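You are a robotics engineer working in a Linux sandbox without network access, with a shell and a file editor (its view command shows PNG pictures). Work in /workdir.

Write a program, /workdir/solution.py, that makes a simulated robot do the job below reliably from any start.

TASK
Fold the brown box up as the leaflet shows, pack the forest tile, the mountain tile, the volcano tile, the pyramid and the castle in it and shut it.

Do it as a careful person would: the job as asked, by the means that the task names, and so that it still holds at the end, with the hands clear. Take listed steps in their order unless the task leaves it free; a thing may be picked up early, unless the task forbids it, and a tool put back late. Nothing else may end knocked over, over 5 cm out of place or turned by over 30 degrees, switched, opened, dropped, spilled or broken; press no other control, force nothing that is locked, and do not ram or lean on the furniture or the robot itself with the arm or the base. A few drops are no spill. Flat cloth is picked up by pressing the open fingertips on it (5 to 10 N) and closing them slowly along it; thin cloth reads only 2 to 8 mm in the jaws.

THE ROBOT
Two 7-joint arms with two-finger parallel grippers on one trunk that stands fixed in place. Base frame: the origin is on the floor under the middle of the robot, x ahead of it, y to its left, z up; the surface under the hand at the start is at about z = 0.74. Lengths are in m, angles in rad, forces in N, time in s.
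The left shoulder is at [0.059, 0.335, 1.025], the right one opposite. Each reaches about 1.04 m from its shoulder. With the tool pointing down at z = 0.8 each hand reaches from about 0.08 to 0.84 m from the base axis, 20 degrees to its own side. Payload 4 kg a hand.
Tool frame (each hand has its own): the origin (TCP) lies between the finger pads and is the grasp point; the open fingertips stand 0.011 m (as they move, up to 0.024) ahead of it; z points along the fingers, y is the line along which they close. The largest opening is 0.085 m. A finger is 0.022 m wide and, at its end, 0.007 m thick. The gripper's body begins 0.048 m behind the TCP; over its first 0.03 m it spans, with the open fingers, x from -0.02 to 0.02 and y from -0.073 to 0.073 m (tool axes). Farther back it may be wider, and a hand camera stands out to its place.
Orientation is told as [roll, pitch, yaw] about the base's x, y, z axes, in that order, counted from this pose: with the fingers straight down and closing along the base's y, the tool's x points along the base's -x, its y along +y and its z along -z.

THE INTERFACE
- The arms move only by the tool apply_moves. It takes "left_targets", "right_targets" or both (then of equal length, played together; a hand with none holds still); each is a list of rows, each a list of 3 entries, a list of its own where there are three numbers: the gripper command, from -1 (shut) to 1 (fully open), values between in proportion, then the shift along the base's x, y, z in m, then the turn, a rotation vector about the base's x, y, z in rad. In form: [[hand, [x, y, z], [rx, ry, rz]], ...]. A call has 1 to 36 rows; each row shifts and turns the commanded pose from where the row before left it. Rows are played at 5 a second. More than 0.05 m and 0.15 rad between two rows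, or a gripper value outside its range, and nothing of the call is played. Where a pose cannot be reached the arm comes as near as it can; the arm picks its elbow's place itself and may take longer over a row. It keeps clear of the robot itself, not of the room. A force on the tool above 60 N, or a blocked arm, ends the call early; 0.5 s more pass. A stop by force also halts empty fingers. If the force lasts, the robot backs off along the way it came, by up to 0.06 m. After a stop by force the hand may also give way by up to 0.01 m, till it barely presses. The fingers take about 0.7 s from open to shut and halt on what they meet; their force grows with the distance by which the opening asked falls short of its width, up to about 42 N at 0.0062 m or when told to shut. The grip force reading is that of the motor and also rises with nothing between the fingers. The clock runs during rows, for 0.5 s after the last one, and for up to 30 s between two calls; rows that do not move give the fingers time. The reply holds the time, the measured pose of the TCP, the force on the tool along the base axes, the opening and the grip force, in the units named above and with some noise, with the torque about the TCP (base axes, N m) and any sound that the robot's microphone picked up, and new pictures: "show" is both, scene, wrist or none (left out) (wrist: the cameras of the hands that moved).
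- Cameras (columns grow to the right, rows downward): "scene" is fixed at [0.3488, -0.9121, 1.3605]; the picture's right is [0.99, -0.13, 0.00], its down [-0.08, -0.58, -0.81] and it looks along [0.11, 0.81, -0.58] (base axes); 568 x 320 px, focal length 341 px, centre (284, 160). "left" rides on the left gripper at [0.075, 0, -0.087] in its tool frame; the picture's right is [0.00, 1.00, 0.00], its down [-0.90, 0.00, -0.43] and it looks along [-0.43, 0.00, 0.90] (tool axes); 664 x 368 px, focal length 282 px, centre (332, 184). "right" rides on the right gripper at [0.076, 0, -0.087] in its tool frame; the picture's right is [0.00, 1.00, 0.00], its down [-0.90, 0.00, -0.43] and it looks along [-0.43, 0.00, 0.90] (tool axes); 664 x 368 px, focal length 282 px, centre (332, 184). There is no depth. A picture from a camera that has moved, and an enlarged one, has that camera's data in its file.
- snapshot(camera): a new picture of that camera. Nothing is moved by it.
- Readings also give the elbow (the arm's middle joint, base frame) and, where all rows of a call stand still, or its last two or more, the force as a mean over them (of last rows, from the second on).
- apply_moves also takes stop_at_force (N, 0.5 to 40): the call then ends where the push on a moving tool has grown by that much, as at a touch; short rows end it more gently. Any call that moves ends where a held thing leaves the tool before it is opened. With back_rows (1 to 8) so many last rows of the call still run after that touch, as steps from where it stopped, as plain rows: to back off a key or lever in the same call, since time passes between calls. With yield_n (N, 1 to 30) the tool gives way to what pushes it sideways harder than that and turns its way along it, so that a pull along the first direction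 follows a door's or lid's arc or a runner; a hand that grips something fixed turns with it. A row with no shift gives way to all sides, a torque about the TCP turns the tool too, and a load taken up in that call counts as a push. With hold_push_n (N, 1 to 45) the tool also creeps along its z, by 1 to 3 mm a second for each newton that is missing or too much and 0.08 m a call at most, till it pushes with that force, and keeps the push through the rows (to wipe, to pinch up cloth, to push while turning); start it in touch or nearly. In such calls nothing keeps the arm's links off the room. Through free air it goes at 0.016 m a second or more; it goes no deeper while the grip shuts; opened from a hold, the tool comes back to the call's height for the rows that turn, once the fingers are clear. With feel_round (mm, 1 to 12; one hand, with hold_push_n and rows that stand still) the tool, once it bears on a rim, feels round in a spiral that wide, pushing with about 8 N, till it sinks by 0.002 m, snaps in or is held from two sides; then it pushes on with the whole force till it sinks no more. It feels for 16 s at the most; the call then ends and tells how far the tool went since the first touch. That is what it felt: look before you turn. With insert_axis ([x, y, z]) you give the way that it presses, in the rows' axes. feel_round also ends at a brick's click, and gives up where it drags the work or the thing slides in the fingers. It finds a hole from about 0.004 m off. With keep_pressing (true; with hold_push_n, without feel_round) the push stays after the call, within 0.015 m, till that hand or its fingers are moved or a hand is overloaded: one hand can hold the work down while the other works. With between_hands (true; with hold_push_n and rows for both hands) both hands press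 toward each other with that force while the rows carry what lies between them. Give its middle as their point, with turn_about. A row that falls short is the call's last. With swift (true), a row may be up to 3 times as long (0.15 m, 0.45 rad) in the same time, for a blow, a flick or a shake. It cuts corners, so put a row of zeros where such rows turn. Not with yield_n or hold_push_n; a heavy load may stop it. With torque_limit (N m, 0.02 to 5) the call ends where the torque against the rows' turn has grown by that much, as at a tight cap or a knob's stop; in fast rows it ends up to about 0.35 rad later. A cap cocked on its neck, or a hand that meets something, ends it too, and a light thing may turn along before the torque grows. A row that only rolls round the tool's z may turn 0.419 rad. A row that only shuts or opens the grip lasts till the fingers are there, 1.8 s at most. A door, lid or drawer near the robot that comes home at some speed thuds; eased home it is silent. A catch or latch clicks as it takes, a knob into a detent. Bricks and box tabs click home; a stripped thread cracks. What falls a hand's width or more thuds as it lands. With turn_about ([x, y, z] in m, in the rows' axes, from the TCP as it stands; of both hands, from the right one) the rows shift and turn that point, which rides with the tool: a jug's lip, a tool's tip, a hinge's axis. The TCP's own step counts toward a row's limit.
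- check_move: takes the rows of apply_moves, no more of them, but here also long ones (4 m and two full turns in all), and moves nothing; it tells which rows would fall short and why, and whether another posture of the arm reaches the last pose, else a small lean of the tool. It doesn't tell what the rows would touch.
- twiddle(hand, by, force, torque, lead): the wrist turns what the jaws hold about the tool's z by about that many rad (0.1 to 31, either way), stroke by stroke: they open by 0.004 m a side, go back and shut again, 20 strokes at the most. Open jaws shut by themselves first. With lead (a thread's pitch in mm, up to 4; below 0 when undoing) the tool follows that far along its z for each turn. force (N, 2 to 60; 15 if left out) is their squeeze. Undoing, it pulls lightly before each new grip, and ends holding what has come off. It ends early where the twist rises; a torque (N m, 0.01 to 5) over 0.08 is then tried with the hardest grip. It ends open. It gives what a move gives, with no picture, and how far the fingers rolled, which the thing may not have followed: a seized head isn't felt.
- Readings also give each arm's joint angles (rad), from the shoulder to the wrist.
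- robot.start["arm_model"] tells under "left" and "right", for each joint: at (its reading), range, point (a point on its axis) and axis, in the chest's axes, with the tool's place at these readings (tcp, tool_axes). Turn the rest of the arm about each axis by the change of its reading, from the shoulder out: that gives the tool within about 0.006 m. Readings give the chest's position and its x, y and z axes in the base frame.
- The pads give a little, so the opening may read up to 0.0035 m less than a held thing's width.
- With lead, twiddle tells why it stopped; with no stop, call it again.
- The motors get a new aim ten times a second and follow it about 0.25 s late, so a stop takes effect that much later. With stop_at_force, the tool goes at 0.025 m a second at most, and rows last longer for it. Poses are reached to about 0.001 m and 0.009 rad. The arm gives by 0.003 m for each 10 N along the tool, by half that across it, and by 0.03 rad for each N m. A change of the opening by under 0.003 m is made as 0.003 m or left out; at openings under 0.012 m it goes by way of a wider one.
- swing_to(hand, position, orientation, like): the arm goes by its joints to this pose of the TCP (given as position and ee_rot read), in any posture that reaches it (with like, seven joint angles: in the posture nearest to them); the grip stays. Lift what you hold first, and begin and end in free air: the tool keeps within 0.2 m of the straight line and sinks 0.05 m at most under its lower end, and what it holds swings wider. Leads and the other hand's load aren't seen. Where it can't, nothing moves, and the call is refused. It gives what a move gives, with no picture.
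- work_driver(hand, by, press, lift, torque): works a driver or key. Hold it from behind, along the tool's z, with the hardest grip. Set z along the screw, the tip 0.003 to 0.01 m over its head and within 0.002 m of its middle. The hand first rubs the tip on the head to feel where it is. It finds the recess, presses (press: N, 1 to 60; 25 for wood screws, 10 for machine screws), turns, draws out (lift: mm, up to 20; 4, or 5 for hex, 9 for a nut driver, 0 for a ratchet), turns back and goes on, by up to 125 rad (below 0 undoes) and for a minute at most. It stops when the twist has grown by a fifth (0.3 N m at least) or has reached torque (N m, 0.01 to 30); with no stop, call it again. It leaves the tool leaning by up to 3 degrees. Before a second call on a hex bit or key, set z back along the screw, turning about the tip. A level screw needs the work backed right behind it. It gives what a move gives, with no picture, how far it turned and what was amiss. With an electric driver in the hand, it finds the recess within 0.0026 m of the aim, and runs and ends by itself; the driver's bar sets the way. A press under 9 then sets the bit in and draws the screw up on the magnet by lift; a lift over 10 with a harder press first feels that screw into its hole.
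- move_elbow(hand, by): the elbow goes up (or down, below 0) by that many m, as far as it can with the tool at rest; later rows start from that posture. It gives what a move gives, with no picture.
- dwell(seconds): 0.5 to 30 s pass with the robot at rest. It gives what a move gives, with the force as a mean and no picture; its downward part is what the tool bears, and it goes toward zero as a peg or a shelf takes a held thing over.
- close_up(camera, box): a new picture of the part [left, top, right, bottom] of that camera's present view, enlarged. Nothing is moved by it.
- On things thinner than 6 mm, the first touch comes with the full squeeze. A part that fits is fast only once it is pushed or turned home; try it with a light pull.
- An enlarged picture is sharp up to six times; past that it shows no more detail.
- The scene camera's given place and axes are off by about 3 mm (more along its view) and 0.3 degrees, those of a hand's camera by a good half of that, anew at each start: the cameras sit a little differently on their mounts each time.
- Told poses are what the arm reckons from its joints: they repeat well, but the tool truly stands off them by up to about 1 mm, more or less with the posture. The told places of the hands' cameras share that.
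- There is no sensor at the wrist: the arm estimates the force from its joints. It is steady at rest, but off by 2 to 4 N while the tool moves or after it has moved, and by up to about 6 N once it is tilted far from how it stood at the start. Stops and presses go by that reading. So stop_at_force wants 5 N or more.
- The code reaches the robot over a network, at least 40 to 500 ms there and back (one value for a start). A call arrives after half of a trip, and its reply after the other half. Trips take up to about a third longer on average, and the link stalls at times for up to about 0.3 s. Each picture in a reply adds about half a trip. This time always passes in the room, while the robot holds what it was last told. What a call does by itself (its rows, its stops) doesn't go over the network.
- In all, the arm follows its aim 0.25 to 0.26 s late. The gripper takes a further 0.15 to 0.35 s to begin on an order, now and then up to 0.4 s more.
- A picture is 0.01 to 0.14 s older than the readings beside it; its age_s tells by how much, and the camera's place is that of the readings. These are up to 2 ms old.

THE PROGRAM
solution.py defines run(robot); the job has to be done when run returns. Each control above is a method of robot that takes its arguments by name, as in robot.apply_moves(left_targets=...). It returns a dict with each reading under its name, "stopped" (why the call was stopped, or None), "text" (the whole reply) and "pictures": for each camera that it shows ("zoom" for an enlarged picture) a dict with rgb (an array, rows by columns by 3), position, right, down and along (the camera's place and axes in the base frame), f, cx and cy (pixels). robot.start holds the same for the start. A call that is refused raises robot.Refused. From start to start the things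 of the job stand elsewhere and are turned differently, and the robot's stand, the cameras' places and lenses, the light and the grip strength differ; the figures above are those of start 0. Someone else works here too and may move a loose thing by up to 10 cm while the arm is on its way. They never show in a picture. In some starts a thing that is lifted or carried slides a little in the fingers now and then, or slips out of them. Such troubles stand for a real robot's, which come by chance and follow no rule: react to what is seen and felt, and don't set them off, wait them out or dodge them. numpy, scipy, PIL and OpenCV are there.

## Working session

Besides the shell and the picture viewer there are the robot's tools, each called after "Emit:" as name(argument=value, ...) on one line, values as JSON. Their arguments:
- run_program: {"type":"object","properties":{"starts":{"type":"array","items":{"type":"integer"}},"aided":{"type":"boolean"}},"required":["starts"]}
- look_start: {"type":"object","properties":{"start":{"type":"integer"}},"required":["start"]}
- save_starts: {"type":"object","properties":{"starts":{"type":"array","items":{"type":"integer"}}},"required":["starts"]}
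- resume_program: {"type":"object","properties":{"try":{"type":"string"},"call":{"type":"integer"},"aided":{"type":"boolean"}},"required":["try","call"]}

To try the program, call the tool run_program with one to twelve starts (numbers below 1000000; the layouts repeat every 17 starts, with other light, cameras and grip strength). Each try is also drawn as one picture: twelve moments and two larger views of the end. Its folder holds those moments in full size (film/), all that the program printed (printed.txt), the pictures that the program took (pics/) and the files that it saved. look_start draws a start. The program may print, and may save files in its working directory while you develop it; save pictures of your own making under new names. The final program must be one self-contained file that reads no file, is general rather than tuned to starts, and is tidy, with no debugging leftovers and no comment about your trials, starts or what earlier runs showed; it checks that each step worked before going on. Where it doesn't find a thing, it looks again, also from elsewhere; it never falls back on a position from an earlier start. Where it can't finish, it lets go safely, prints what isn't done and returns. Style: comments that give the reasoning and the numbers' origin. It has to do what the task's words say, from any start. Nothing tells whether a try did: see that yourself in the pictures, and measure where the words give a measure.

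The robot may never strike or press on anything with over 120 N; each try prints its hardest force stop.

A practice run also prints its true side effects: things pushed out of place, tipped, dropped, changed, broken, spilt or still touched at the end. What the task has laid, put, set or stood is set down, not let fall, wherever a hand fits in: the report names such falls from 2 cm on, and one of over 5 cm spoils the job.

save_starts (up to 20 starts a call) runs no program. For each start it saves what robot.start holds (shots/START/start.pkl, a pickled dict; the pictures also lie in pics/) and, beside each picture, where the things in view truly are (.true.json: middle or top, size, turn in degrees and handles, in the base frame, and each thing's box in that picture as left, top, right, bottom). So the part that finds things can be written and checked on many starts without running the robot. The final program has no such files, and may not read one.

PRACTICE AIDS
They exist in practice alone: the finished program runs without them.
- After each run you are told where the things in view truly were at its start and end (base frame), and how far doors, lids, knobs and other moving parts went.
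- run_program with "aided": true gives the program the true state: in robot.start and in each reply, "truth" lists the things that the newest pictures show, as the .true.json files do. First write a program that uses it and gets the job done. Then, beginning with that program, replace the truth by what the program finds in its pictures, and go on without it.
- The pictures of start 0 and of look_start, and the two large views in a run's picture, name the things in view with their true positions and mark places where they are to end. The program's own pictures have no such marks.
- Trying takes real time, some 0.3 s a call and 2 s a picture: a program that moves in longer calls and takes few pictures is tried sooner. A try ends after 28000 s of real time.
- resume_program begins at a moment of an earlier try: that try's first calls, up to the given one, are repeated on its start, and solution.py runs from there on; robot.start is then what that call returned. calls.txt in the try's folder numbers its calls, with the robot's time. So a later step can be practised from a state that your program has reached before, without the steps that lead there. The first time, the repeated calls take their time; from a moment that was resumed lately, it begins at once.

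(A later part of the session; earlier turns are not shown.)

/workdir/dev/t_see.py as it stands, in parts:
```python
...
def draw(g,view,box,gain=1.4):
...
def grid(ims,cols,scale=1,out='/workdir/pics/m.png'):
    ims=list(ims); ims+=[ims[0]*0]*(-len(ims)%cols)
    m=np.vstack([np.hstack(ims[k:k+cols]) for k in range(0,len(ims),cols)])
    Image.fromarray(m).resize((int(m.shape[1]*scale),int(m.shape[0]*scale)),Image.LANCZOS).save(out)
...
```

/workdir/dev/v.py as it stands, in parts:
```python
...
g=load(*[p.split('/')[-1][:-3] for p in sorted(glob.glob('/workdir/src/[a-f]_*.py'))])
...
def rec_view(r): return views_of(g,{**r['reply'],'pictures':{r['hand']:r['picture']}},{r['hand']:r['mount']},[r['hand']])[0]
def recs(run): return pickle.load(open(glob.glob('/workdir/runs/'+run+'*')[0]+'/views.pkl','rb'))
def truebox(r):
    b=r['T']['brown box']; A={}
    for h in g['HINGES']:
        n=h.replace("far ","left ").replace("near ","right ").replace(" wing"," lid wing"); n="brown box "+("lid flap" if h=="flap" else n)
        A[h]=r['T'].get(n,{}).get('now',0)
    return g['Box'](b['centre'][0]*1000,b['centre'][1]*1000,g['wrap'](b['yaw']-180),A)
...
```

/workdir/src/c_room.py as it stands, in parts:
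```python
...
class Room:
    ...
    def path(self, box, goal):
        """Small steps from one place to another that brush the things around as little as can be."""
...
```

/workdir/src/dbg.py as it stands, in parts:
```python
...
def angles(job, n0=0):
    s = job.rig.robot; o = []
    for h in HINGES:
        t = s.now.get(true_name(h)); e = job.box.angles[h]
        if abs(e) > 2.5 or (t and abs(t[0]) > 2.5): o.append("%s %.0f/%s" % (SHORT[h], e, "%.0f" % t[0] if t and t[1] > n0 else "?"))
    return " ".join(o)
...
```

```bash
cd /workdir && ./L 068 | grep "  T "; ./L 065_start62 "== fold_ears" "== fold_front" | grep look
```

```text
  T 2/11 [1, 2, 2] [-0.5 12.9 -0.3] w57
  T 4/11 [0, 10, 11] [-2.1 18.3  3.8] w58
  T 6/11 [0, 14, 18] [-0.6 19.6  7.4] w58
  T 8/11 [0, 13, 31] [-0.3 17.1 10.3] w58
  T 10/11 [0, 8, 49] [ 0.5 14.5 14.1] w58
  T 11/11 [0, 7, 57] [ 2.3 12.4 13.5] w57
  T hooked [0, 0, 25] [-1.1 -0.4 -0.2] w55
  T 1/12 [0, 0, 26] [-2.1  7.   2.3] w0
  T 2/12 [2, 7, 46] [-1.3  3.4  2.5] w0
  T 3/12 [14, 12, 55] [-0.7  2.5  1.1] w0
  T 4/12 [25, 12, 55] [-1.3  2.4  0.5] w10
  T 5/12 [41, 11, 51] [-1.1  3.1  0. ] w24
  T 6/12 [57, 9, 48] [-0.9  2.6  3.3] w38
  T 7/12 [71, 9, 46] [0.  2.7 1.9] w51
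  T 8/12 [79, 9, 46] [0.2 1.7 2.1] w50
  T 9/12 [88, 8, 46] [0.6 0.5 2. ] w51
  T 10/12 [90, 11, 53] [-1.1  1.7  4.7] w51
  T 11/12 [90, 14, 61] [0.1 0.9 4.1] w51
  T 12/12 [90, 14, 72] [0.  1.9 5. ] w52
  T 3/9 [90, 13, 100] [-0.5  2.2  6.8] w48
  T 6/9 [89, 8, 129] [-0.3 -0.5  3. ] w34
  T 9/9 [90, 25, 132] [-0.4 -1.9  7.6] w20
  T pinch [91, 44, 127] [-1.  -0.3  6.9] w13
  look #105 [ 494.6 -242.4    0.7] err [-1.4  0.6 -0.3]
  look #110 [ 494.2 -242.7    0.8] err [-1.8  0.3 -0.2]
  look #125 [ 492.7 -241.     0.9] err [ 0.7 -3.  -0.1]
  look #130 [ 492.8 -241.     0.9] err [ 0.8 -3.  -0.1]
```

```bash
cd /workdir && python3 dev/v.py 065_start62 124,130 1 2 && cp pics/m.png pics/m1.png; python3 - <<'E'
import sys; sys.path.insert(0,'/workdir/dev')
from v import *
ims=[]
for run,ns in (('065_start62',[125]),('065_start54',[171,177]),('065_start67',[172])):
    R=recs(run)
    for n in ns:
        r=[r for r in R if r['n']<=n][-1]; v=rec_view(r); T=truebox(r); print(r['n'],v.hand,v.mount,{k:round(a) for k,a in T.angles.items() if a>3})
        ims.append(draw(g,v,T))
grid(ims,2,1)
E
```

```text
110 right [ 1.6 -0.6  0.6 -0.   0.  -0.1] [ 494.4 -242.5    0.7] 0.99 [0.496, -0.243, 0.741]
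130 left [ 0.7 -0.8 -4.2 -0.1 -0.   0. ] [ 492.9 -241.     0.9] 0.89 [0.492, -0.238, 0.741]
125 left [ 0.7 -0.8 -4.2 -0.1 -0.   0. ] {'far side': 88, 'far front ear': 86, 'far back ear': 86, 'near side': 84, 'near back ear': 86}
135 left [-0.9  0.2  2.6 -0.1  0.1 -0.1] {'far side': 88, 'far front ear': 86, 'far back ear': 86, 'near side': 85, 'near back ear': 86}
177 left [-0.9  0.2  2.6 -0.1  0.1 -0.1] {'front wall': 90, 'wall top': 82, 'inner wall': 97, 'far side': 89, 'far front ear': 90, 'far back ear': 86, 'near side': 89, 'near front ear': 90, 'near back ear': 86}
172 left [ 2.3 -1.3 -2.  -0.  -0.   0. ] {'front wall': 90, 'wall top': 82, 'inner wall': 97, 'far side': 89, 'far front ear': 90, 'far back ear': 86, 'near side': 89, 'near front ear': 90, 'near back ear': 86}
```

View /workdir/pics/m.png

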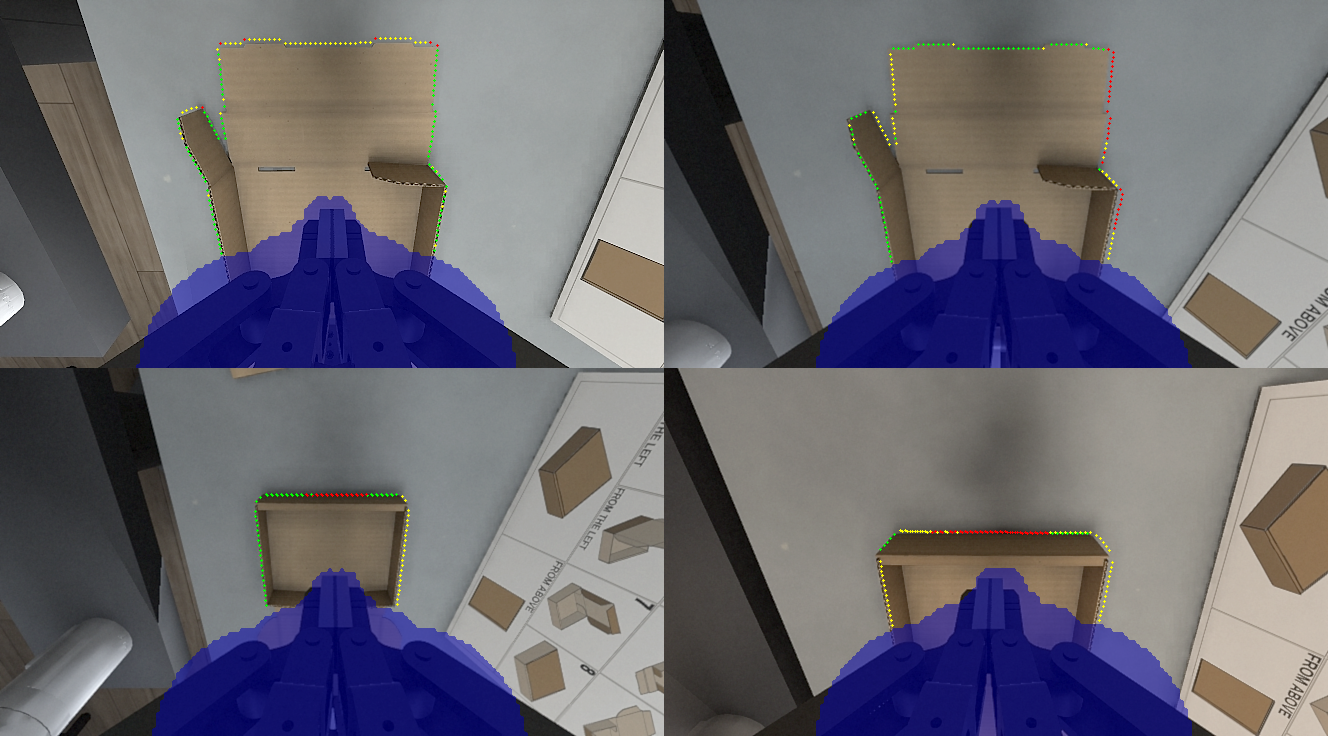

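```bash
cd /workdir && for r in 51 54 62 67; do echo "== $r"; grep "  look" runs/065_start$r/log.txt | sed -E 's/.*look #([0-9]+).*err \[([^]]*)\].*/\1:\2/' | tr -s ' ' | tr '\n' '|' | cut -c1-900; echo; done; ./L 065_start54 "== shut_lid"; ./L 065_start67 "== shut_lid"
```

```text
== 51
18: 0.2 -0.3 0.5|25: 1.2 -0.3 0.5|28: 1. -0.3 0.5|36: 0.9 -0.2 -0.1|39: 2.3 -0.1 -0.4|44: 2.2 -0.1 -0.3|58: 2.5 -0.5 0.1|59: 2.2 -0.3 0.2|71: 1.4 -0.2 -0.1|73: 1.7 0.3 -0.2|96:2.4 0.2 0.1|101:2.3 0.1 0.1|118:-1.3 1.8 0.1|124:-1.3 1.7 0.1|152:-0. 1.1 -0. |154:-0.3 1.2 0. |159:-0.3 1.1 -0. |176: 1.7 2.1 -0. |187: 1.7 2.1 -0. |198: 1.7 2.1 -0. |

== 54
19:-1.6 0.9 0.7|27:-1.2 -0.1 0.7|30:-1.2 -0.1 0.5|37:-1.2 0.1 0.6|40:-1.3 0.3 0.6|48:-1.6 0.3 -0.3|51: 1.1 1. -0.8|56: 0.6 0.5 -0.7|69: 0.5 0.1 -0.3|71:-0.1 0.3 -0.2|84:-0.1 0.6 -0.1|86: 0.2 0.6 -0.2|109:-0.3 0.1 0.1|114:-1.1 0.8 0.3|129:-2.7 0.3 0.1|135:-2.6 0.2 0.2|177:-0.9 -0.3 -0.2|180:-0.4 -0.2 -0.3|187:-0.5 0.4 0.3|190:-0.8 0.2 0.3|194:-0.5 0.1 0.3|207: 0.2 -0.4 -0. |222:-0.8 -0.3 -0.1|232: 0.5 0.8 -0.1|239:-0.9 -0.7 0.7|244:-0.5 -0.8 0.6|254:1.6 3.9 0.7|262:1. 3.6 0.5|274: 1.5 3.7 -0.1|291: 1.6 3.8 -0.1|307: 1.5 3.7 -0.1|327: 1.5 3.7 -0. |343: 1.5 3.8 -0.1|352: 1.5 3.7 -0.1|366:-2.4 0.6 -0.4|373: 1.3 3.2 -0.6|386: 1.5 1.5 -0.1|394: 1.6 1.5 -0.2|404: 2.3 0.7 -0.1|412: 1.4 1.6 -0.2|423:0.6 5.7 0.2|431:0. 8.4 0.2|

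== 62
16:-0.3 -1.3 0. |23:-0.5 -1.1 -0.2|26:-0.5 -1.4 -0.1|34:-0.5 -0.9 -0.2|37:-0.3 -0.9 -0.2|44:-0.1 -1.7 0.5|47:-1. -1. 0.6|52:-0.7 -0.2 0.5|65:-1. -0.4 -0.4|67:-1.2 -0.3 -0.4|80:-0.4 -0.1 0.4|82:-0.5 -0.1 0.4|105:-1.4 0.6 -0.3|110:-1.8 0.3 -0.2|125: 0.7 -3. -0.1|130: 0.8 -3. -0.1|163:-0.1 -3.7 -0.3|170: 0.6 -4.1 -0.1|180: 0.4 -4. -0.3|200: 3.4 -18. -0.3|209:2.5 3.6 0.5|214:1.9 4.5 0.5|222:1.7 4.3 0.4|242:5.7 5.3 0.4|251:2.6 3.7 0.2|261:2.1 4.1 0.1|279: 2.1 12.4 0. |284: 2.6 12.8 -0.1|292: 2.9 12.8 0.1|309: 5.9 12.8 0.1|

== 67
17:-1.2 -0.6 0.6|24:-1.6 -1.4 -0.1|28:-1.6 -1.5 -0.3|35:-1.2 -1.1 0.5|38:-1. -0.8 0.4|45:-1.2 -0.7 0.4|48: 1.5 -0.1 -0.1|53: 1.1 -0.3 0. |66: 1.5 -0.3 -0.7|68: 0.8 0.1 -0.6|81:0. 0. 0.4|83:-0.3 0.3 0.4|107: 0.8 0.4 -0.3|113:-0.5 1.3 -0.2|128:-3.3 -2. -0.2|134:-3.2 -1.8 -0.2|172:-2.8 -2.3 0.4|175:-0.8 -1.1 0.5|183: 0.3 -0.9 -0. |186: 0.5 -1. -0.1|194: 0.5 -0.4 0.3|197:-0.1 -0.1 0.4|201: 0.4 -0.3 0.3|213: 0.2 -0.9 -0. |225: 0.1 -1.2 0.2|238:0.1 0.3 0.1|243: 0.4 -1.1 0.1|248: 0.9 -0.9 0. |258: 0.3 0.3 -0. |265:0.2 1.3 0.2|282:0.7 1.8 0.4|303:0.8 1.8 0.4|319:0.8 1.7 0.4|335:0.7 1.7 0.4|351:0.7 1.8 0.4|360:0.8 1.7 0.5|373:-3.5 0.1 0.1|379: 0.4 0.7 -0. |391: 0.7 0.4 -0.5|399: 1.2 0.1 -0.4|410: 0.7 0.9 -0.3|418:-0.3 -0.2 -0.4|

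== shut_lid #351 t=806
  look #352 [ 489.5 -155.3    0.9] err [ 1.5  3.7 -0.1] bw 42/? lid 19/16 flap 91/86 fW 55/? nW 50/51
     #356 l F[-6.   2.4  1.3] e[-6.2 -1.6 -0.4] w0.0
   #357 stopped in row 2 (right hand): the held thing left the tool; the commanded pose is now the measured one
     #358 r F[3.7 0.5 5.4] e[ 1.1 -1.1  3. ] w82.0
     #358 r F[3.7 0.5 5.4] e[ 1.1 -1.1  3. ] w82.0
   #359 stopped in row 4 (right hand): the held thing left the tool; the commanded pose is now the measured one
      fit 0.75
      fit 0.70
  look #366 [ 496.6 -138.4    3.6] err [-2.4  0.6 -0.4] bw 91/90 lid 60/56 flap 91/86 fW 76/86 nW 90/87
  MISHAP #366 a wing of the lid did not go in @_run_code/<module>/run/attempt/shut_lid
  look #373 [ 500.3 -135.8    3.4] err [ 1.3  3.2 -0.6] bw 91/? lid 57/56 flap 91/86 fW 77/86 nW 90/87
     #378 r F[ 6.  -2.9  6.8] e[ 3.6 -1.1  3.2] w82.3
     #378 l F[ 1.6 -0.4 12. ] e[-0.8 -2.4  3.3] w0.0
  look #386 [ 501.5 -135.5    2.9] err [ 1.5  1.5 -0.1] bw 91/90 lid 75/74 flap 92/85 fW 90/87 nW 90/87
  look #394 [ 502.6 -134.5    2.8] err [ 1.6  1.5 -0.2] bw 91/90 lid 75/74 flap 93/85 fW 90/87 nW 90/87
     #396 r F[-0.8 -2.5 14.3] e[ 1.4 -1.   6.7] w0.0
     #397 l F[-3.1 11.5 11.7] e[0.5 4.7 3.7] w0.0
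     #398 l F[-1.  12.8 16.4] e[2.5 5.7 6.8] w0.0
     #398 r F[-2.4 -6.7 20. ] e[ 2.2 -3.7 10.1] w0.0
      fit 0.71
  look #404 [ 503.3 -133.3    2.9] err [ 2.3  0.7 -0.1] bw 91/90 lid 76/75 flap 93/80 fW 90/87 nW 90/87
      fit 0.73
  look #412 [ 503.4 -132.4    2.8] err [ 1.4  1.6 -0.2] bw 90/90 lid 77/75 flap 94/79 fW 90/87 nW 90/87
     #413 l F[-0.7  3.2  1.8] e[ 2.9  0.3 -0. ] w0.0
     #415 r F[-3.4 -2.9 13.2] e[ 1.7 -0.3  6.6] w0.0
     #416 l F[-0.5 12.6 11.3] e[0.2 5.1 3.8] w0.0
     #417 l F[-3.8 15.4 21.7] e[ 1.   4.3 10.4] w0.0
     #417 r F[-3.9 -9.3 18.4] e[ 2.2 -5.   9.2] w0.0
      fit 0.64
      fit 0.64
  look #423 [ 502.6 -127.3    3.2] err [0.6 5.7 0.2] bw 85/90 lid 89/82 flap 94/59 fW 90/87 nW 90/87
      fit 0.71
      fit 0.71
  look #431 [ 502.  -124.6    3.2] err [0.  8.4 0.2] bw 81/90 lid 88/84 flap 94/53 fW 90/88 nW 90/88
== end #431 t=989
done t=989 fw 90 wt 82 iw 98 bw 90 lid 84 flap 53 fs 89 ffe 90 fbe 90 fW 88 ns 89 nfe 90 nbe 91 nW 88
== shut_lid #359 t=800
  look #360 [461.8  -5.3   0.5] err [0.8 1.7 0.5] bw 47/? lid 13/16 flap 96/91 fW 51/? nW 51/53
     #364 r F[ 8.5 -1.8  0.9] e[ 4.  -0.5 -1.1] w81.2
     #364 l F[-4.8  2.4 -2.4] e[-4.8 -0.1 -0.6] w0.0
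     #365 r F[ 4.3 -1.4  6.4] e[2.8 0.3 2.4] w81.6
   #366 stopped in row 4 (right hand): the held thing left the tool; the commanded pose is now the measured one
      fit 0.63
      fit 0.63
  look #373 [472.5  12.1   3.1] err [-3.5  0.1  0.1] bw 89/90 lid 53/56 flap 96/91 fW 72/86 nW 90/86
  MISHAP #373 a wing of the lid did not go in @_run_code/<module>/run/attempt/shut_lid
  look #379 [476.4  12.7   3. ] err [ 0.4  0.7 -0. ] bw 91/? lid 56/56 flap 96/91 fW 72/86 nW 90/86
     #384 r F[ 3.2 -3.   7.3] e[ 2.3 -3.   4.4] w82.0
     #384 l F[-0.9  1.2  5. ] e[ 1.3 -2.1  4.2] w0.0
  look #391 [477.7  15.4   2.5] err [ 0.7  0.4 -0.5] bw 88/? lid 73/74 flap 97/91 fW 90/87 nW 90/87
  look #399 [479.2  16.1   2.6] err [ 1.2  0.1 -0.4] bw 88/? lid 73/73 flap 98/91 fW 90/87 nW 90/87
     #400 l F[ 0.6  4.2 -2.1] e[ 0.5 -3.  -0.3] w0.0
     #402 r F[-2.8 -3.2 16. ] e[-1.3 -0.7  7.2] w0.0
     #403 l F[-1.2 11.8  5.1] e[0.9 3.9 2.7] w0.0
     #404 l F[ 1.1  7.4 -1. ] e[ 0.3  1.8 -0.6] w0.0
     #404 r F[-3.2 -4.1 16.9] e[-0.7 -0.8  7.3] w0.0
  look #410 [479.7  16.9   2.7] err [ 0.7  0.9 -0.3] bw 88/90 lid 88/86 flap 98/94 fW 90/? nW 90/88
  look #418 [478.7  16.8   2.6] err [-0.3 -0.2 -0.4] bw 88/90 lid 88/92 flap 98/94 fW 90/? nW 90/88
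== end #418 t=936
done t=936 fw 90 wt 81 iw 98 bw 90 lid 92 flap 94 fs 90 ffe 90 fbe 90 fW 88 ns 89 nfe 90 nbe 90 nW 88
```

```bash
cd /workdir && python3 - <<'E'
import sys; sys.path.insert(0,'/workdir/dev')
from v import *
ims=[]
for run,ns in (('065_start54',[365,366]),('065_start67',[372,373])):
    R=recs(run); T=truebox([r for r in R if r['n']<=ns[1]][-1])
    for n in ns:
        r=[r for r in R if r['n']<=n][-1]; v=rec_view(r)
        ims.append(draw(g,v,T))
grid(ims,2,1)
for s in (51,54,62,67):
    R=recs('065_start%d'%s); M={r['hand']:r['mount'] for r in R}; T=truebox(R[8]); o=''
    for r in R[:9]:
        r['mount']=M[r['hand']]; v=rec_view(r); B,q=g['fit_box']([v],T,dict.fromkeys(g['HINGES'],.3)); o+=' %s %.1f,%.1f,%.1f q%.2f |'%(v.hand[0],B.x-T.x,B.y-T.y,B.yaw-T.yaw,q)
    print(s,M,'\n',o)
E
```

```text
51 {'left': array([-1.1, -0.3,  2. , -0.2, -0.1,  0.1]), 'right': array([-1.1,  0.5,  0.3,  0.1, -0. ,  0.1])} 
  l -0.5,1.8,0.1 q0.98 | r 2.0,0.2,0.1 q1.00 | l -0.4,2.1,0.2 q1.00 | r 1.4,-0.5,0.3 q0.98 | l -0.6,2.1,0.1 q1.00 | r 1.9,-0.6,0.1 q1.00 | l -0.3,1.7,0.1 q0.99 | l -0.4,1.8,0.1 q1.00 | r 1.8,-0.4,0.1 q0.96 |
54 {'left': array([-0.9,  0.2,  2.6, -0.1,  0.1, -0.1]), 'right': array([ 1.5, -0.3,  3. , -0.3, -0. ,  0. ])} 
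  l -2.8,0.8,0.3 q1.00 | r 0.3,2.6,0.7 q0.80 | l -3.2,0.3,0.2 q0.94 | r -0.2,-0.5,0.7 q0.97 | l -3.0,0.9,0.3 q1.00 | r -0.1,0.7,0.7 q0.86 | l -2.3,-0.4,0.4 q0.78 | l -2.9,-0.1,0.4 q0.99 | r -0.7,0.8,0.5 q0.67 |
62 {'left': array([ 0.7, -0.8, -4.2, -0.1, -0. ,  0. ]), 'right': array([ 1.6, -0.6,  0.6, -0. ,  0. , -0.1])} 
  l 1.6,-3.1,0.2 q0.95 | r -0.4,-0.6,-0.1 q1.00 | l 0.0,0.0,0.0 q0.00 | r -0.6,-0.5,-0.3 q1.00 | l 0.8,-3.2,-0.1 q0.96 | r -0.1,-0.7,-0.0 q1.00 | l 0.9,-2.9,-0.1 q1.00 | l 1.1,-3.0,0.0 q0.99 | r -0.2,-0.6,-0.2 q0.94 |
67 {'left': array([ 2.3, -1.3, -2. , -0. , -0. ,  0. ]), 'right': array([-0.3, -1.1,  0.6, -0.1,  0.1, -0. ])} 
  l -2.3,-2.0,0.3 q0.98 | r 0.2,-1.3,0.0 q0.97 | l -2.6,-2.0,0.2 q0.97 | r -0.3,-0.7,0.3 q0.99 | l -2.5,-2.0,0.3 q0.97 | r 0.4,-0.5,0.3 q0.99 | l -2.7,-1.8,0.1 q1.00 | l -2.6,-2.0,0.1 q1.00 | r 0.2,-0.6,0.3 q0.95 |
```

View /workdir/pics/m.png

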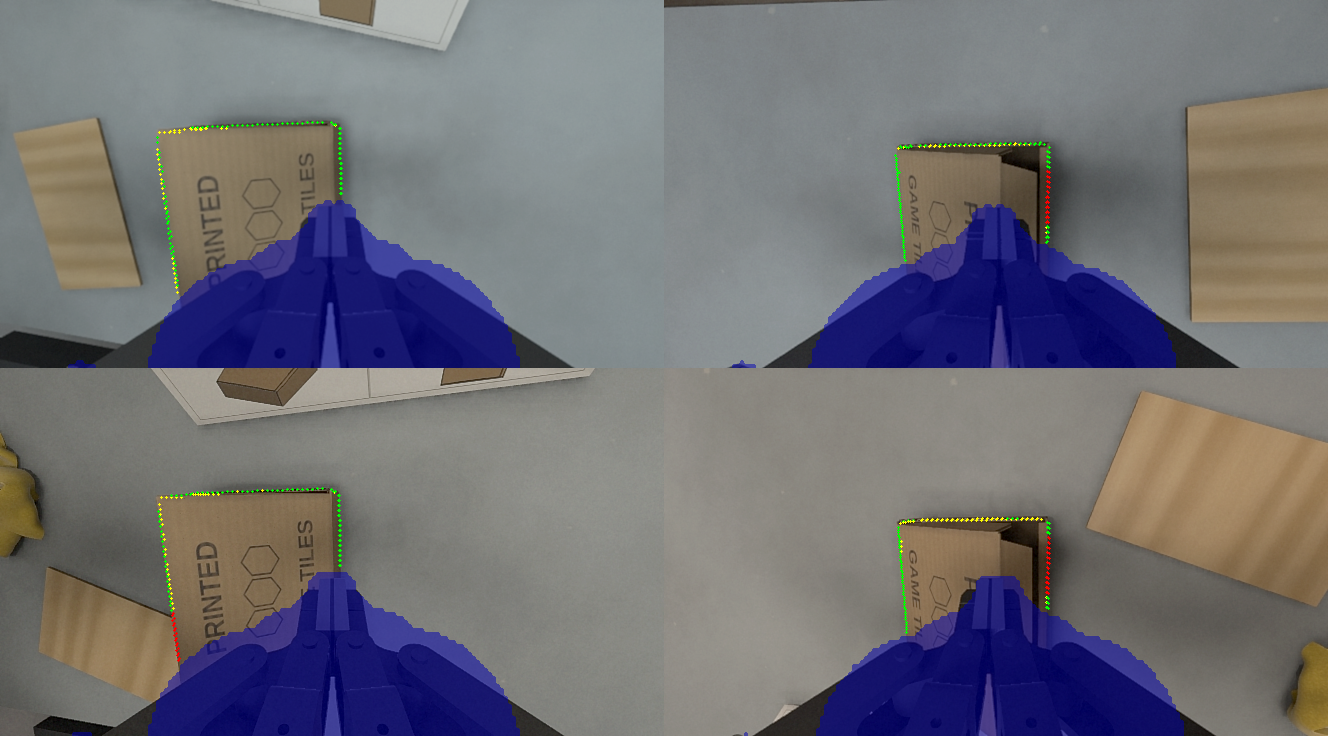

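```bash
cd /workdir; ls; wc -l src/*; cat src/a_rig.py
```

```text
L
__pycache__
b.sh
dev
fitc.py
lay.py
m.sh
mk.py
mont.py
ortho.py
pics
runs
shots
solution.py
src
start0
  296 src/a_rig.py
  294 src/b_see.py
  240 src/c_room.py
  249 src/d_fold.py
  117 src/dbg.py
  207 src/e_tiles.py
  243 src/f_lid.py
   56 src/g_main.py
   12 src/x_survey.py
 1714 total
"""Fold the tile box from its flat blank, pack the five tiles and shut the lid.

Lengths are in mm, angles in degrees and forces in N; only Rig and View deal in the robot's units.
The box frame has its origin on the table under the middle of the box's floor: u runs across the
box (+u is the side far from the robot), v toward the front wall, z up.

Creased card springs back to 0.5 to 0.6 of the angle it was bent to. So panels that have to stand
by themselves (sides, ears, flap) are bent far past square, while the lid's wings are bent only to
square: their spring against the side walls is all that keeps the lid shut.
"""
import itertools
import re

import cv2
import numpy as np
from scipy.spatial.transform import Rotation
from scipy.stats import siegelslopes

DEG = np.pi / 180
TABLE = 740.0
UP = np.array([0.0, 0.0, 1.0])
HANDS = ("left", "right")
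FINGERS_DOWN = np.diag([-1.0, 1.0, -1.0])
SHOULDER = {"left": np.array([59.0, 335, 1025]), "right": np.array([59.0, -335, 1025])}
WRIST = 310.0               # from the TCP back to the wrist's centre (arm_model)
WRIST_RANGE = (255, 720)    # from the shoulder, with the elbow folded and almost straight


class Trouble(Exception):
    """A step that could not be done; the text says which."""


def sin(a):
    return np.sin(a * DEG)


def cos(a):
    return np.cos(a * DEG)


def turn(vector):
    """Rotation matrix of a rotation vector in degrees."""
    return Rotation.from_rotvec(np.asarray(vector, float) * DEG).as_matrix()


def about_z(a):
    return np.array([[cos(a), -sin(a), 0], [sin(a), cos(a), 0], [0, 0, 1]])


def wrap(a, period=360):
    return (a + period / 2) % period - period / 2


def finger_length(opening):
    """How far the fingertips stand ahead of the TCP: 24 mm shut, 11 mm open, on an arc between."""
    return np.interp(opening, [0, 20, 40, 60, 85], [24, 23.7, 22, 18.7, 11])


class Pose:
    """A hand's TCP, its yaw, the way its wrist leans (x, y) and its opening.

    Yaw is kept wound rather than wrapped, so that the last joint never has to pass its stop: the
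    left hand works between 0 and 330, the right one between 0 and -330.
    """

    def __init__(self, p, yaw, lean=(0, 0), opening=0):
        self.p = np.array(p, float)
        self.yaw = yaw
        self.lean = np.array(lean, float)
        self.opening = opening
        self.R = turn([-self.lean[1], self.lean[0], 0]) @ about_z(yaw) @ FINGERS_DOWN

    @property
    def tip(self):
        return self.p + self.R[:, 2] * finger_length(self.opening)

    @property
    def wrist(self):
        return self.p - self.R[:, 2] * WRIST

    def toward(self, other, t):
        return Pose(self.p + (other.p - self.p) * t, self.yaw + (other.yaw - self.yaw) * t,
                    self.lean + (other.lean - self.lean) * t, other.opening)

    def same(self, other):
        return (np.linalg.norm(self.p - other.p) < 3 and np.linalg.norm(self.R - other.R) < 0.02
                and self.opening == other.opening)

    def moved(self, shift):
        return Pose(self.p + shift, self.yaw, self.lean, self.opening)

    def opened(self, opening):
        return Pose(self.p, self.yaw, self.lean, opening)

    def at_height(self, z):
        """The same pose with the fingertips z above the table."""
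        return self.moved(UP * (TABLE + z - self.tip[2]))


def reach_margin(hand, wrist):
    """How far a wrist place (or an array of them) lies inside the arm's range."""
    d = np.linalg.norm(wrist - SHOULDER[hand], axis=-1)
    return np.minimum(d - WRIST_RANGE[0], WRIST_RANGE[1] - d)


class Frame:
    """A place and a heading on the table."""

    def __init__(self, x, y, yaw):
        self.x, self.y, self.yaw = x, y, yaw

    @property
    def R(self):
        return about_z(self.yaw)

    def world(self, p):
        return np.asarray(p, float) @ self.R.T + [self.x, self.y, TABLE]

    def local(self, p):
        return (np.asarray(p, float) - [self.x, self.y, TABLE]) @ self.R

    def pose(self, p, yaw, lean=(0, 0), opening=0, spot=(0, 0)):
        """The pose that puts a spot of the fingertips at p.

        The spot is told from the middle between the tips, along u and v as they lie on the hand
        before it leans. A finger's end is 22 mm wide and 7 mm thick.
        """
        q = Pose([0, 0, 0], yaw + self.yaw, self.R[:2, :2] @ lean, opening)
        in_tool = (about_z(yaw) @ FINGERS_DOWN).T @ [*spot, 0] + UP * finger_length(opening)
        return q.moved(self.world(p) - q.R @ in_tool)


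class Rig:
    """The two arms. Rows are relative, so the commanded pose of each hand is tracked in `aim`."""

    def __init__(self, robot):
        self.robot = robot
        self.reply = robot.start
        self.model = robot.start["arm_model"]
        self.clicks = 0
        self.aim = {}
        for hand, sense in zip(HANDS, (1, -1)):
            q = self.pose(hand, sense * (180 - self.reply[hand + "_joint angles"][6] / DEG))
            self.aim[hand] = q.opened(min(q.opening, 85))

    def pose(self, hand, near=None):
        """The measured pose, with its yaw wound like the commanded one."""
        near = self.aim[hand].yaw if near is None else near
        R = Rotation.from_euler("xyz", self.reply[hand + "_ee_rot"]).as_matrix()
        flat = max(np.hypot(R[0, 2], R[1, 2]), 1e-9)
        lean = R[:2, 2] / flat * np.arctan2(flat, R[2, 2]) / DEG
        upright = turn([lean[1], -lean[0], 0]) @ R
        yaw = near + wrap(np.arctan2(upright[1, 0], upright[0, 0]) / DEG - near)
        return Pose(np.array(self.reply[hand + "_position"]) * 1000, yaw, lean, self.width(hand))

    def width(self, hand):
        return self.reply[hand + "_gripper_width"] * 1000

    def force(self, hand):
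        return np.array(self.reply[hand + "_ft_force"])

    def adopt(self, hand):
        """Take the measured pose as the commanded one, as the robot does when it ends a call."""
        self.aim[hand] = self.pose(hand).opened(self.aim[hand].opening)

    def dwell(self, seconds):
        self.reply = self.robot.dwell(seconds=seconds)

    def _rows(self, hand, way, step):
        poses, last = [], self.aim[hand]
        for q in [way] if isinstance(way, Pose) else way:
            angle = np.hypot(q.yaw - last.yaw, np.linalg.norm(q.lean - last.lean))
            # 7.5 degrees a row stays under the limit of 0.15 rad when turn and lean add up.
            n = max(1, int(np.ceil(max(np.linalg.norm(q.p - last.p) / step, angle / 7.5) - 1e-6)))
            poses += [last.toward(q, (k + 1) / n) for k in range(n)]
            last = q
        return poses

    def move(self, ways, step=40, rest=1, carrying=False, **limits):
        """Lead each hand of `ways` through its pose or list of poses, `step` mm a row at most.

        Returns why the robot ended the move early, or None.
        """
        plan = {hand: self._rows(hand, way, step) for hand, way in ways.items()}
        count = max(len(poses) for poses in plan.values()) + rest
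        for poses in plan.values():
            poses += poses[-1:] * (count - len(poses))
        for first in range(0, count, 36):
            targets = {}
            for hand, poses in plan.items():
                chain = [self.aim[hand]] + poses[first:first + 36]
                targets[hand + "_targets"] = [
                    [float(np.clip(b.opening / 42.5 - 1, -1, 1)), ((b.p - a.p) / 1000).tolist(),
                     Rotation.from_matrix(b.R @ a.R.T).as_rotvec().tolist()]
                    for a, b in zip(chain, chain[1:])]
                self.aim[hand] = chain[-1]
            self.reply = self.robot.apply_moves(**targets, **limits, show="none")
            self.clicks += self.reply["text"].count("click")
            stopped = self.reply["stopped"] or ""
            if stopped or (limits and "out of reach" in self.reply["text"]):
                row = re.search(r"row (\d+)", stopped)
                at = min(first + (int(row.group(1)) if row else 36), count) - 1
                for hand, poses in plan.items():
                    self.aim[hand] = poses[at]
                    self.adopt(hand)
                for hand in set(HANDS) - set(plan):
                    self._press_on(hand)
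                if carrying or "left the tool" not in stopped:
                    return stopped or "out of reach"
                # Card that slides off the fingers, as it is meant to, reads as a lost load.
                return self.move({hand: poses[at:] for hand, poses in plan.items()}, step, 0, **limits)
        return None

    def _press_on(self, hand):
        """A stop takes the push out of both arms: give it back to one that was holding the card."""
        wanted = self.aim[hand]
        bent = np.linalg.norm(self.pose(hand).p - wanted.p)
        if bent > 5 and np.linalg.norm(self.force(hand)) < 0.4 * bent:
            self.adopt(hand)
            self.move({hand: wanted}, step=6)

    def travel(self, ways, step=40, rest=0):
        """A move that ends in free air, where the hand has to arrive as told."""
        goals = {hand: way if isinstance(way, Pose) else way[-1] for hand, way in ways.items()}
        for _ in range(3):
            stopped = self.move(ways, step, rest)
            if stopped:
                raise Trouble("a hand ran into something: " + stopped)
            misses = {hand: np.linalg.norm(self.pose(hand).p - q.p) for hand, q in goals.items()}
            ways = {hand: goals[hand] for hand in goals if misses[hand] > 2.5}
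            if not ways:
                return
            if max(np.linalg.norm(self.force(hand)) for hand in ways) > 14:
                raise Trouble("a hand is caught on something")
            for hand in ways:
                self.adopt(hand)
        if max(misses.values()) > 15:
            raise Trouble("a hand did not get where it was sent")

    def over(self, hand, goal, height):
        """The way to `goal` that crosses with the fingertips at least `height` above the table."""
        def lifted(q):
            return q.at_height(max(height, q.tip[2] - TABLE))
        return [lifted(self.aim[hand]), lifted(goal), goal]

    def give(self, hand):
        """Compliance of the fingertips in mm per N.

        Measured by pressing on the table: 1200 N m/rad in the four big joints, 700 in the wrist,
        and the stated give of 0.15 mm/N across the tool and nearly twice that along it.
        """
        model, angles = self.model[hand], self.reply[hand + "_joint angles"]
        points = np.array(model["point"] + [model["tcp"]])
        axes = np.array(model["axis"])
        for i in range(7):
            R = turn(axes[i] * (angles[i] - model["at"][i]) / DEG)
            points[i + 1:] = (points[i + 1:] - points[i]) @ R.T + points[i]
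            axes[i + 1:] = axes[i + 1:] @ R.T
        along = self.aim[hand].R[:, 2]
        J = np.cross(axes, points[7] + along * 0.02 - points[:7]).T
        joints = 1000 * (J / ([1200] * 4 + [700] * 3)) @ J.T
        return joints + 0.15 * np.eye(3) + 0.13 * np.outer(along, along)

    @staticmethod
    def loaded(q, force, give):
        """The aim that leaves the tool at q while `force` acts on it; 2 mm is the joints' slack."""
        return q.moved(-give @ force - 2 * UP)

    def press(self, spots, force):
        """Come down from just above and bear on each hand's spot with `force`, straight down."""
        self.travel({hand: q.moved(10 * UP) for hand, q in spots.items()}, rest=1)
        free = {hand: self.force(hand) for hand in spots}
        give = {hand: self.give(hand) for hand in spots}
        # An arm that is bent by more than 33 mm counts as blocked, and is let off.
        most = {hand: 31 / np.linalg.norm(give[hand] @ UP) for hand in spots}
        load = {hand: min(force, 30, most[hand]) for hand in spots}
        ways = {hand: [q] for hand, q in spots.items()}
        for _ in range(4):
            self.move({hand: way + [self.loaded(spots[hand], UP * load[hand], give[hand])]
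                       for hand, way in ways.items()}, step=6)
            felt = {hand: (self.force(hand) - free[hand])[2] for hand in spots}
            more = {hand: min(force - felt[hand], most[hand] - load[hand]) for hand in spots}
            if max(map(abs, more.values())) < 3:
                break
            for hand in spots:
                ways[hand], load[hand] = [], load[hand] + more[hand]
        if min(felt.values()) < force / 2:
            raise Trouble("the card could not be held down")

    def bend(self, hand, q, limit=24):
        """Make up for the arm's give until the tool really stands at q, or pushes with `limit`."""
        for _ in range(2):
            miss = q.p - self.pose(hand).p
            if np.linalg.norm(miss) < 0.8 or np.linalg.norm(self.force(hand)) > limit:
                return
            self.move({hand: self.aim[hand].moved(miss)}, step=4)
```

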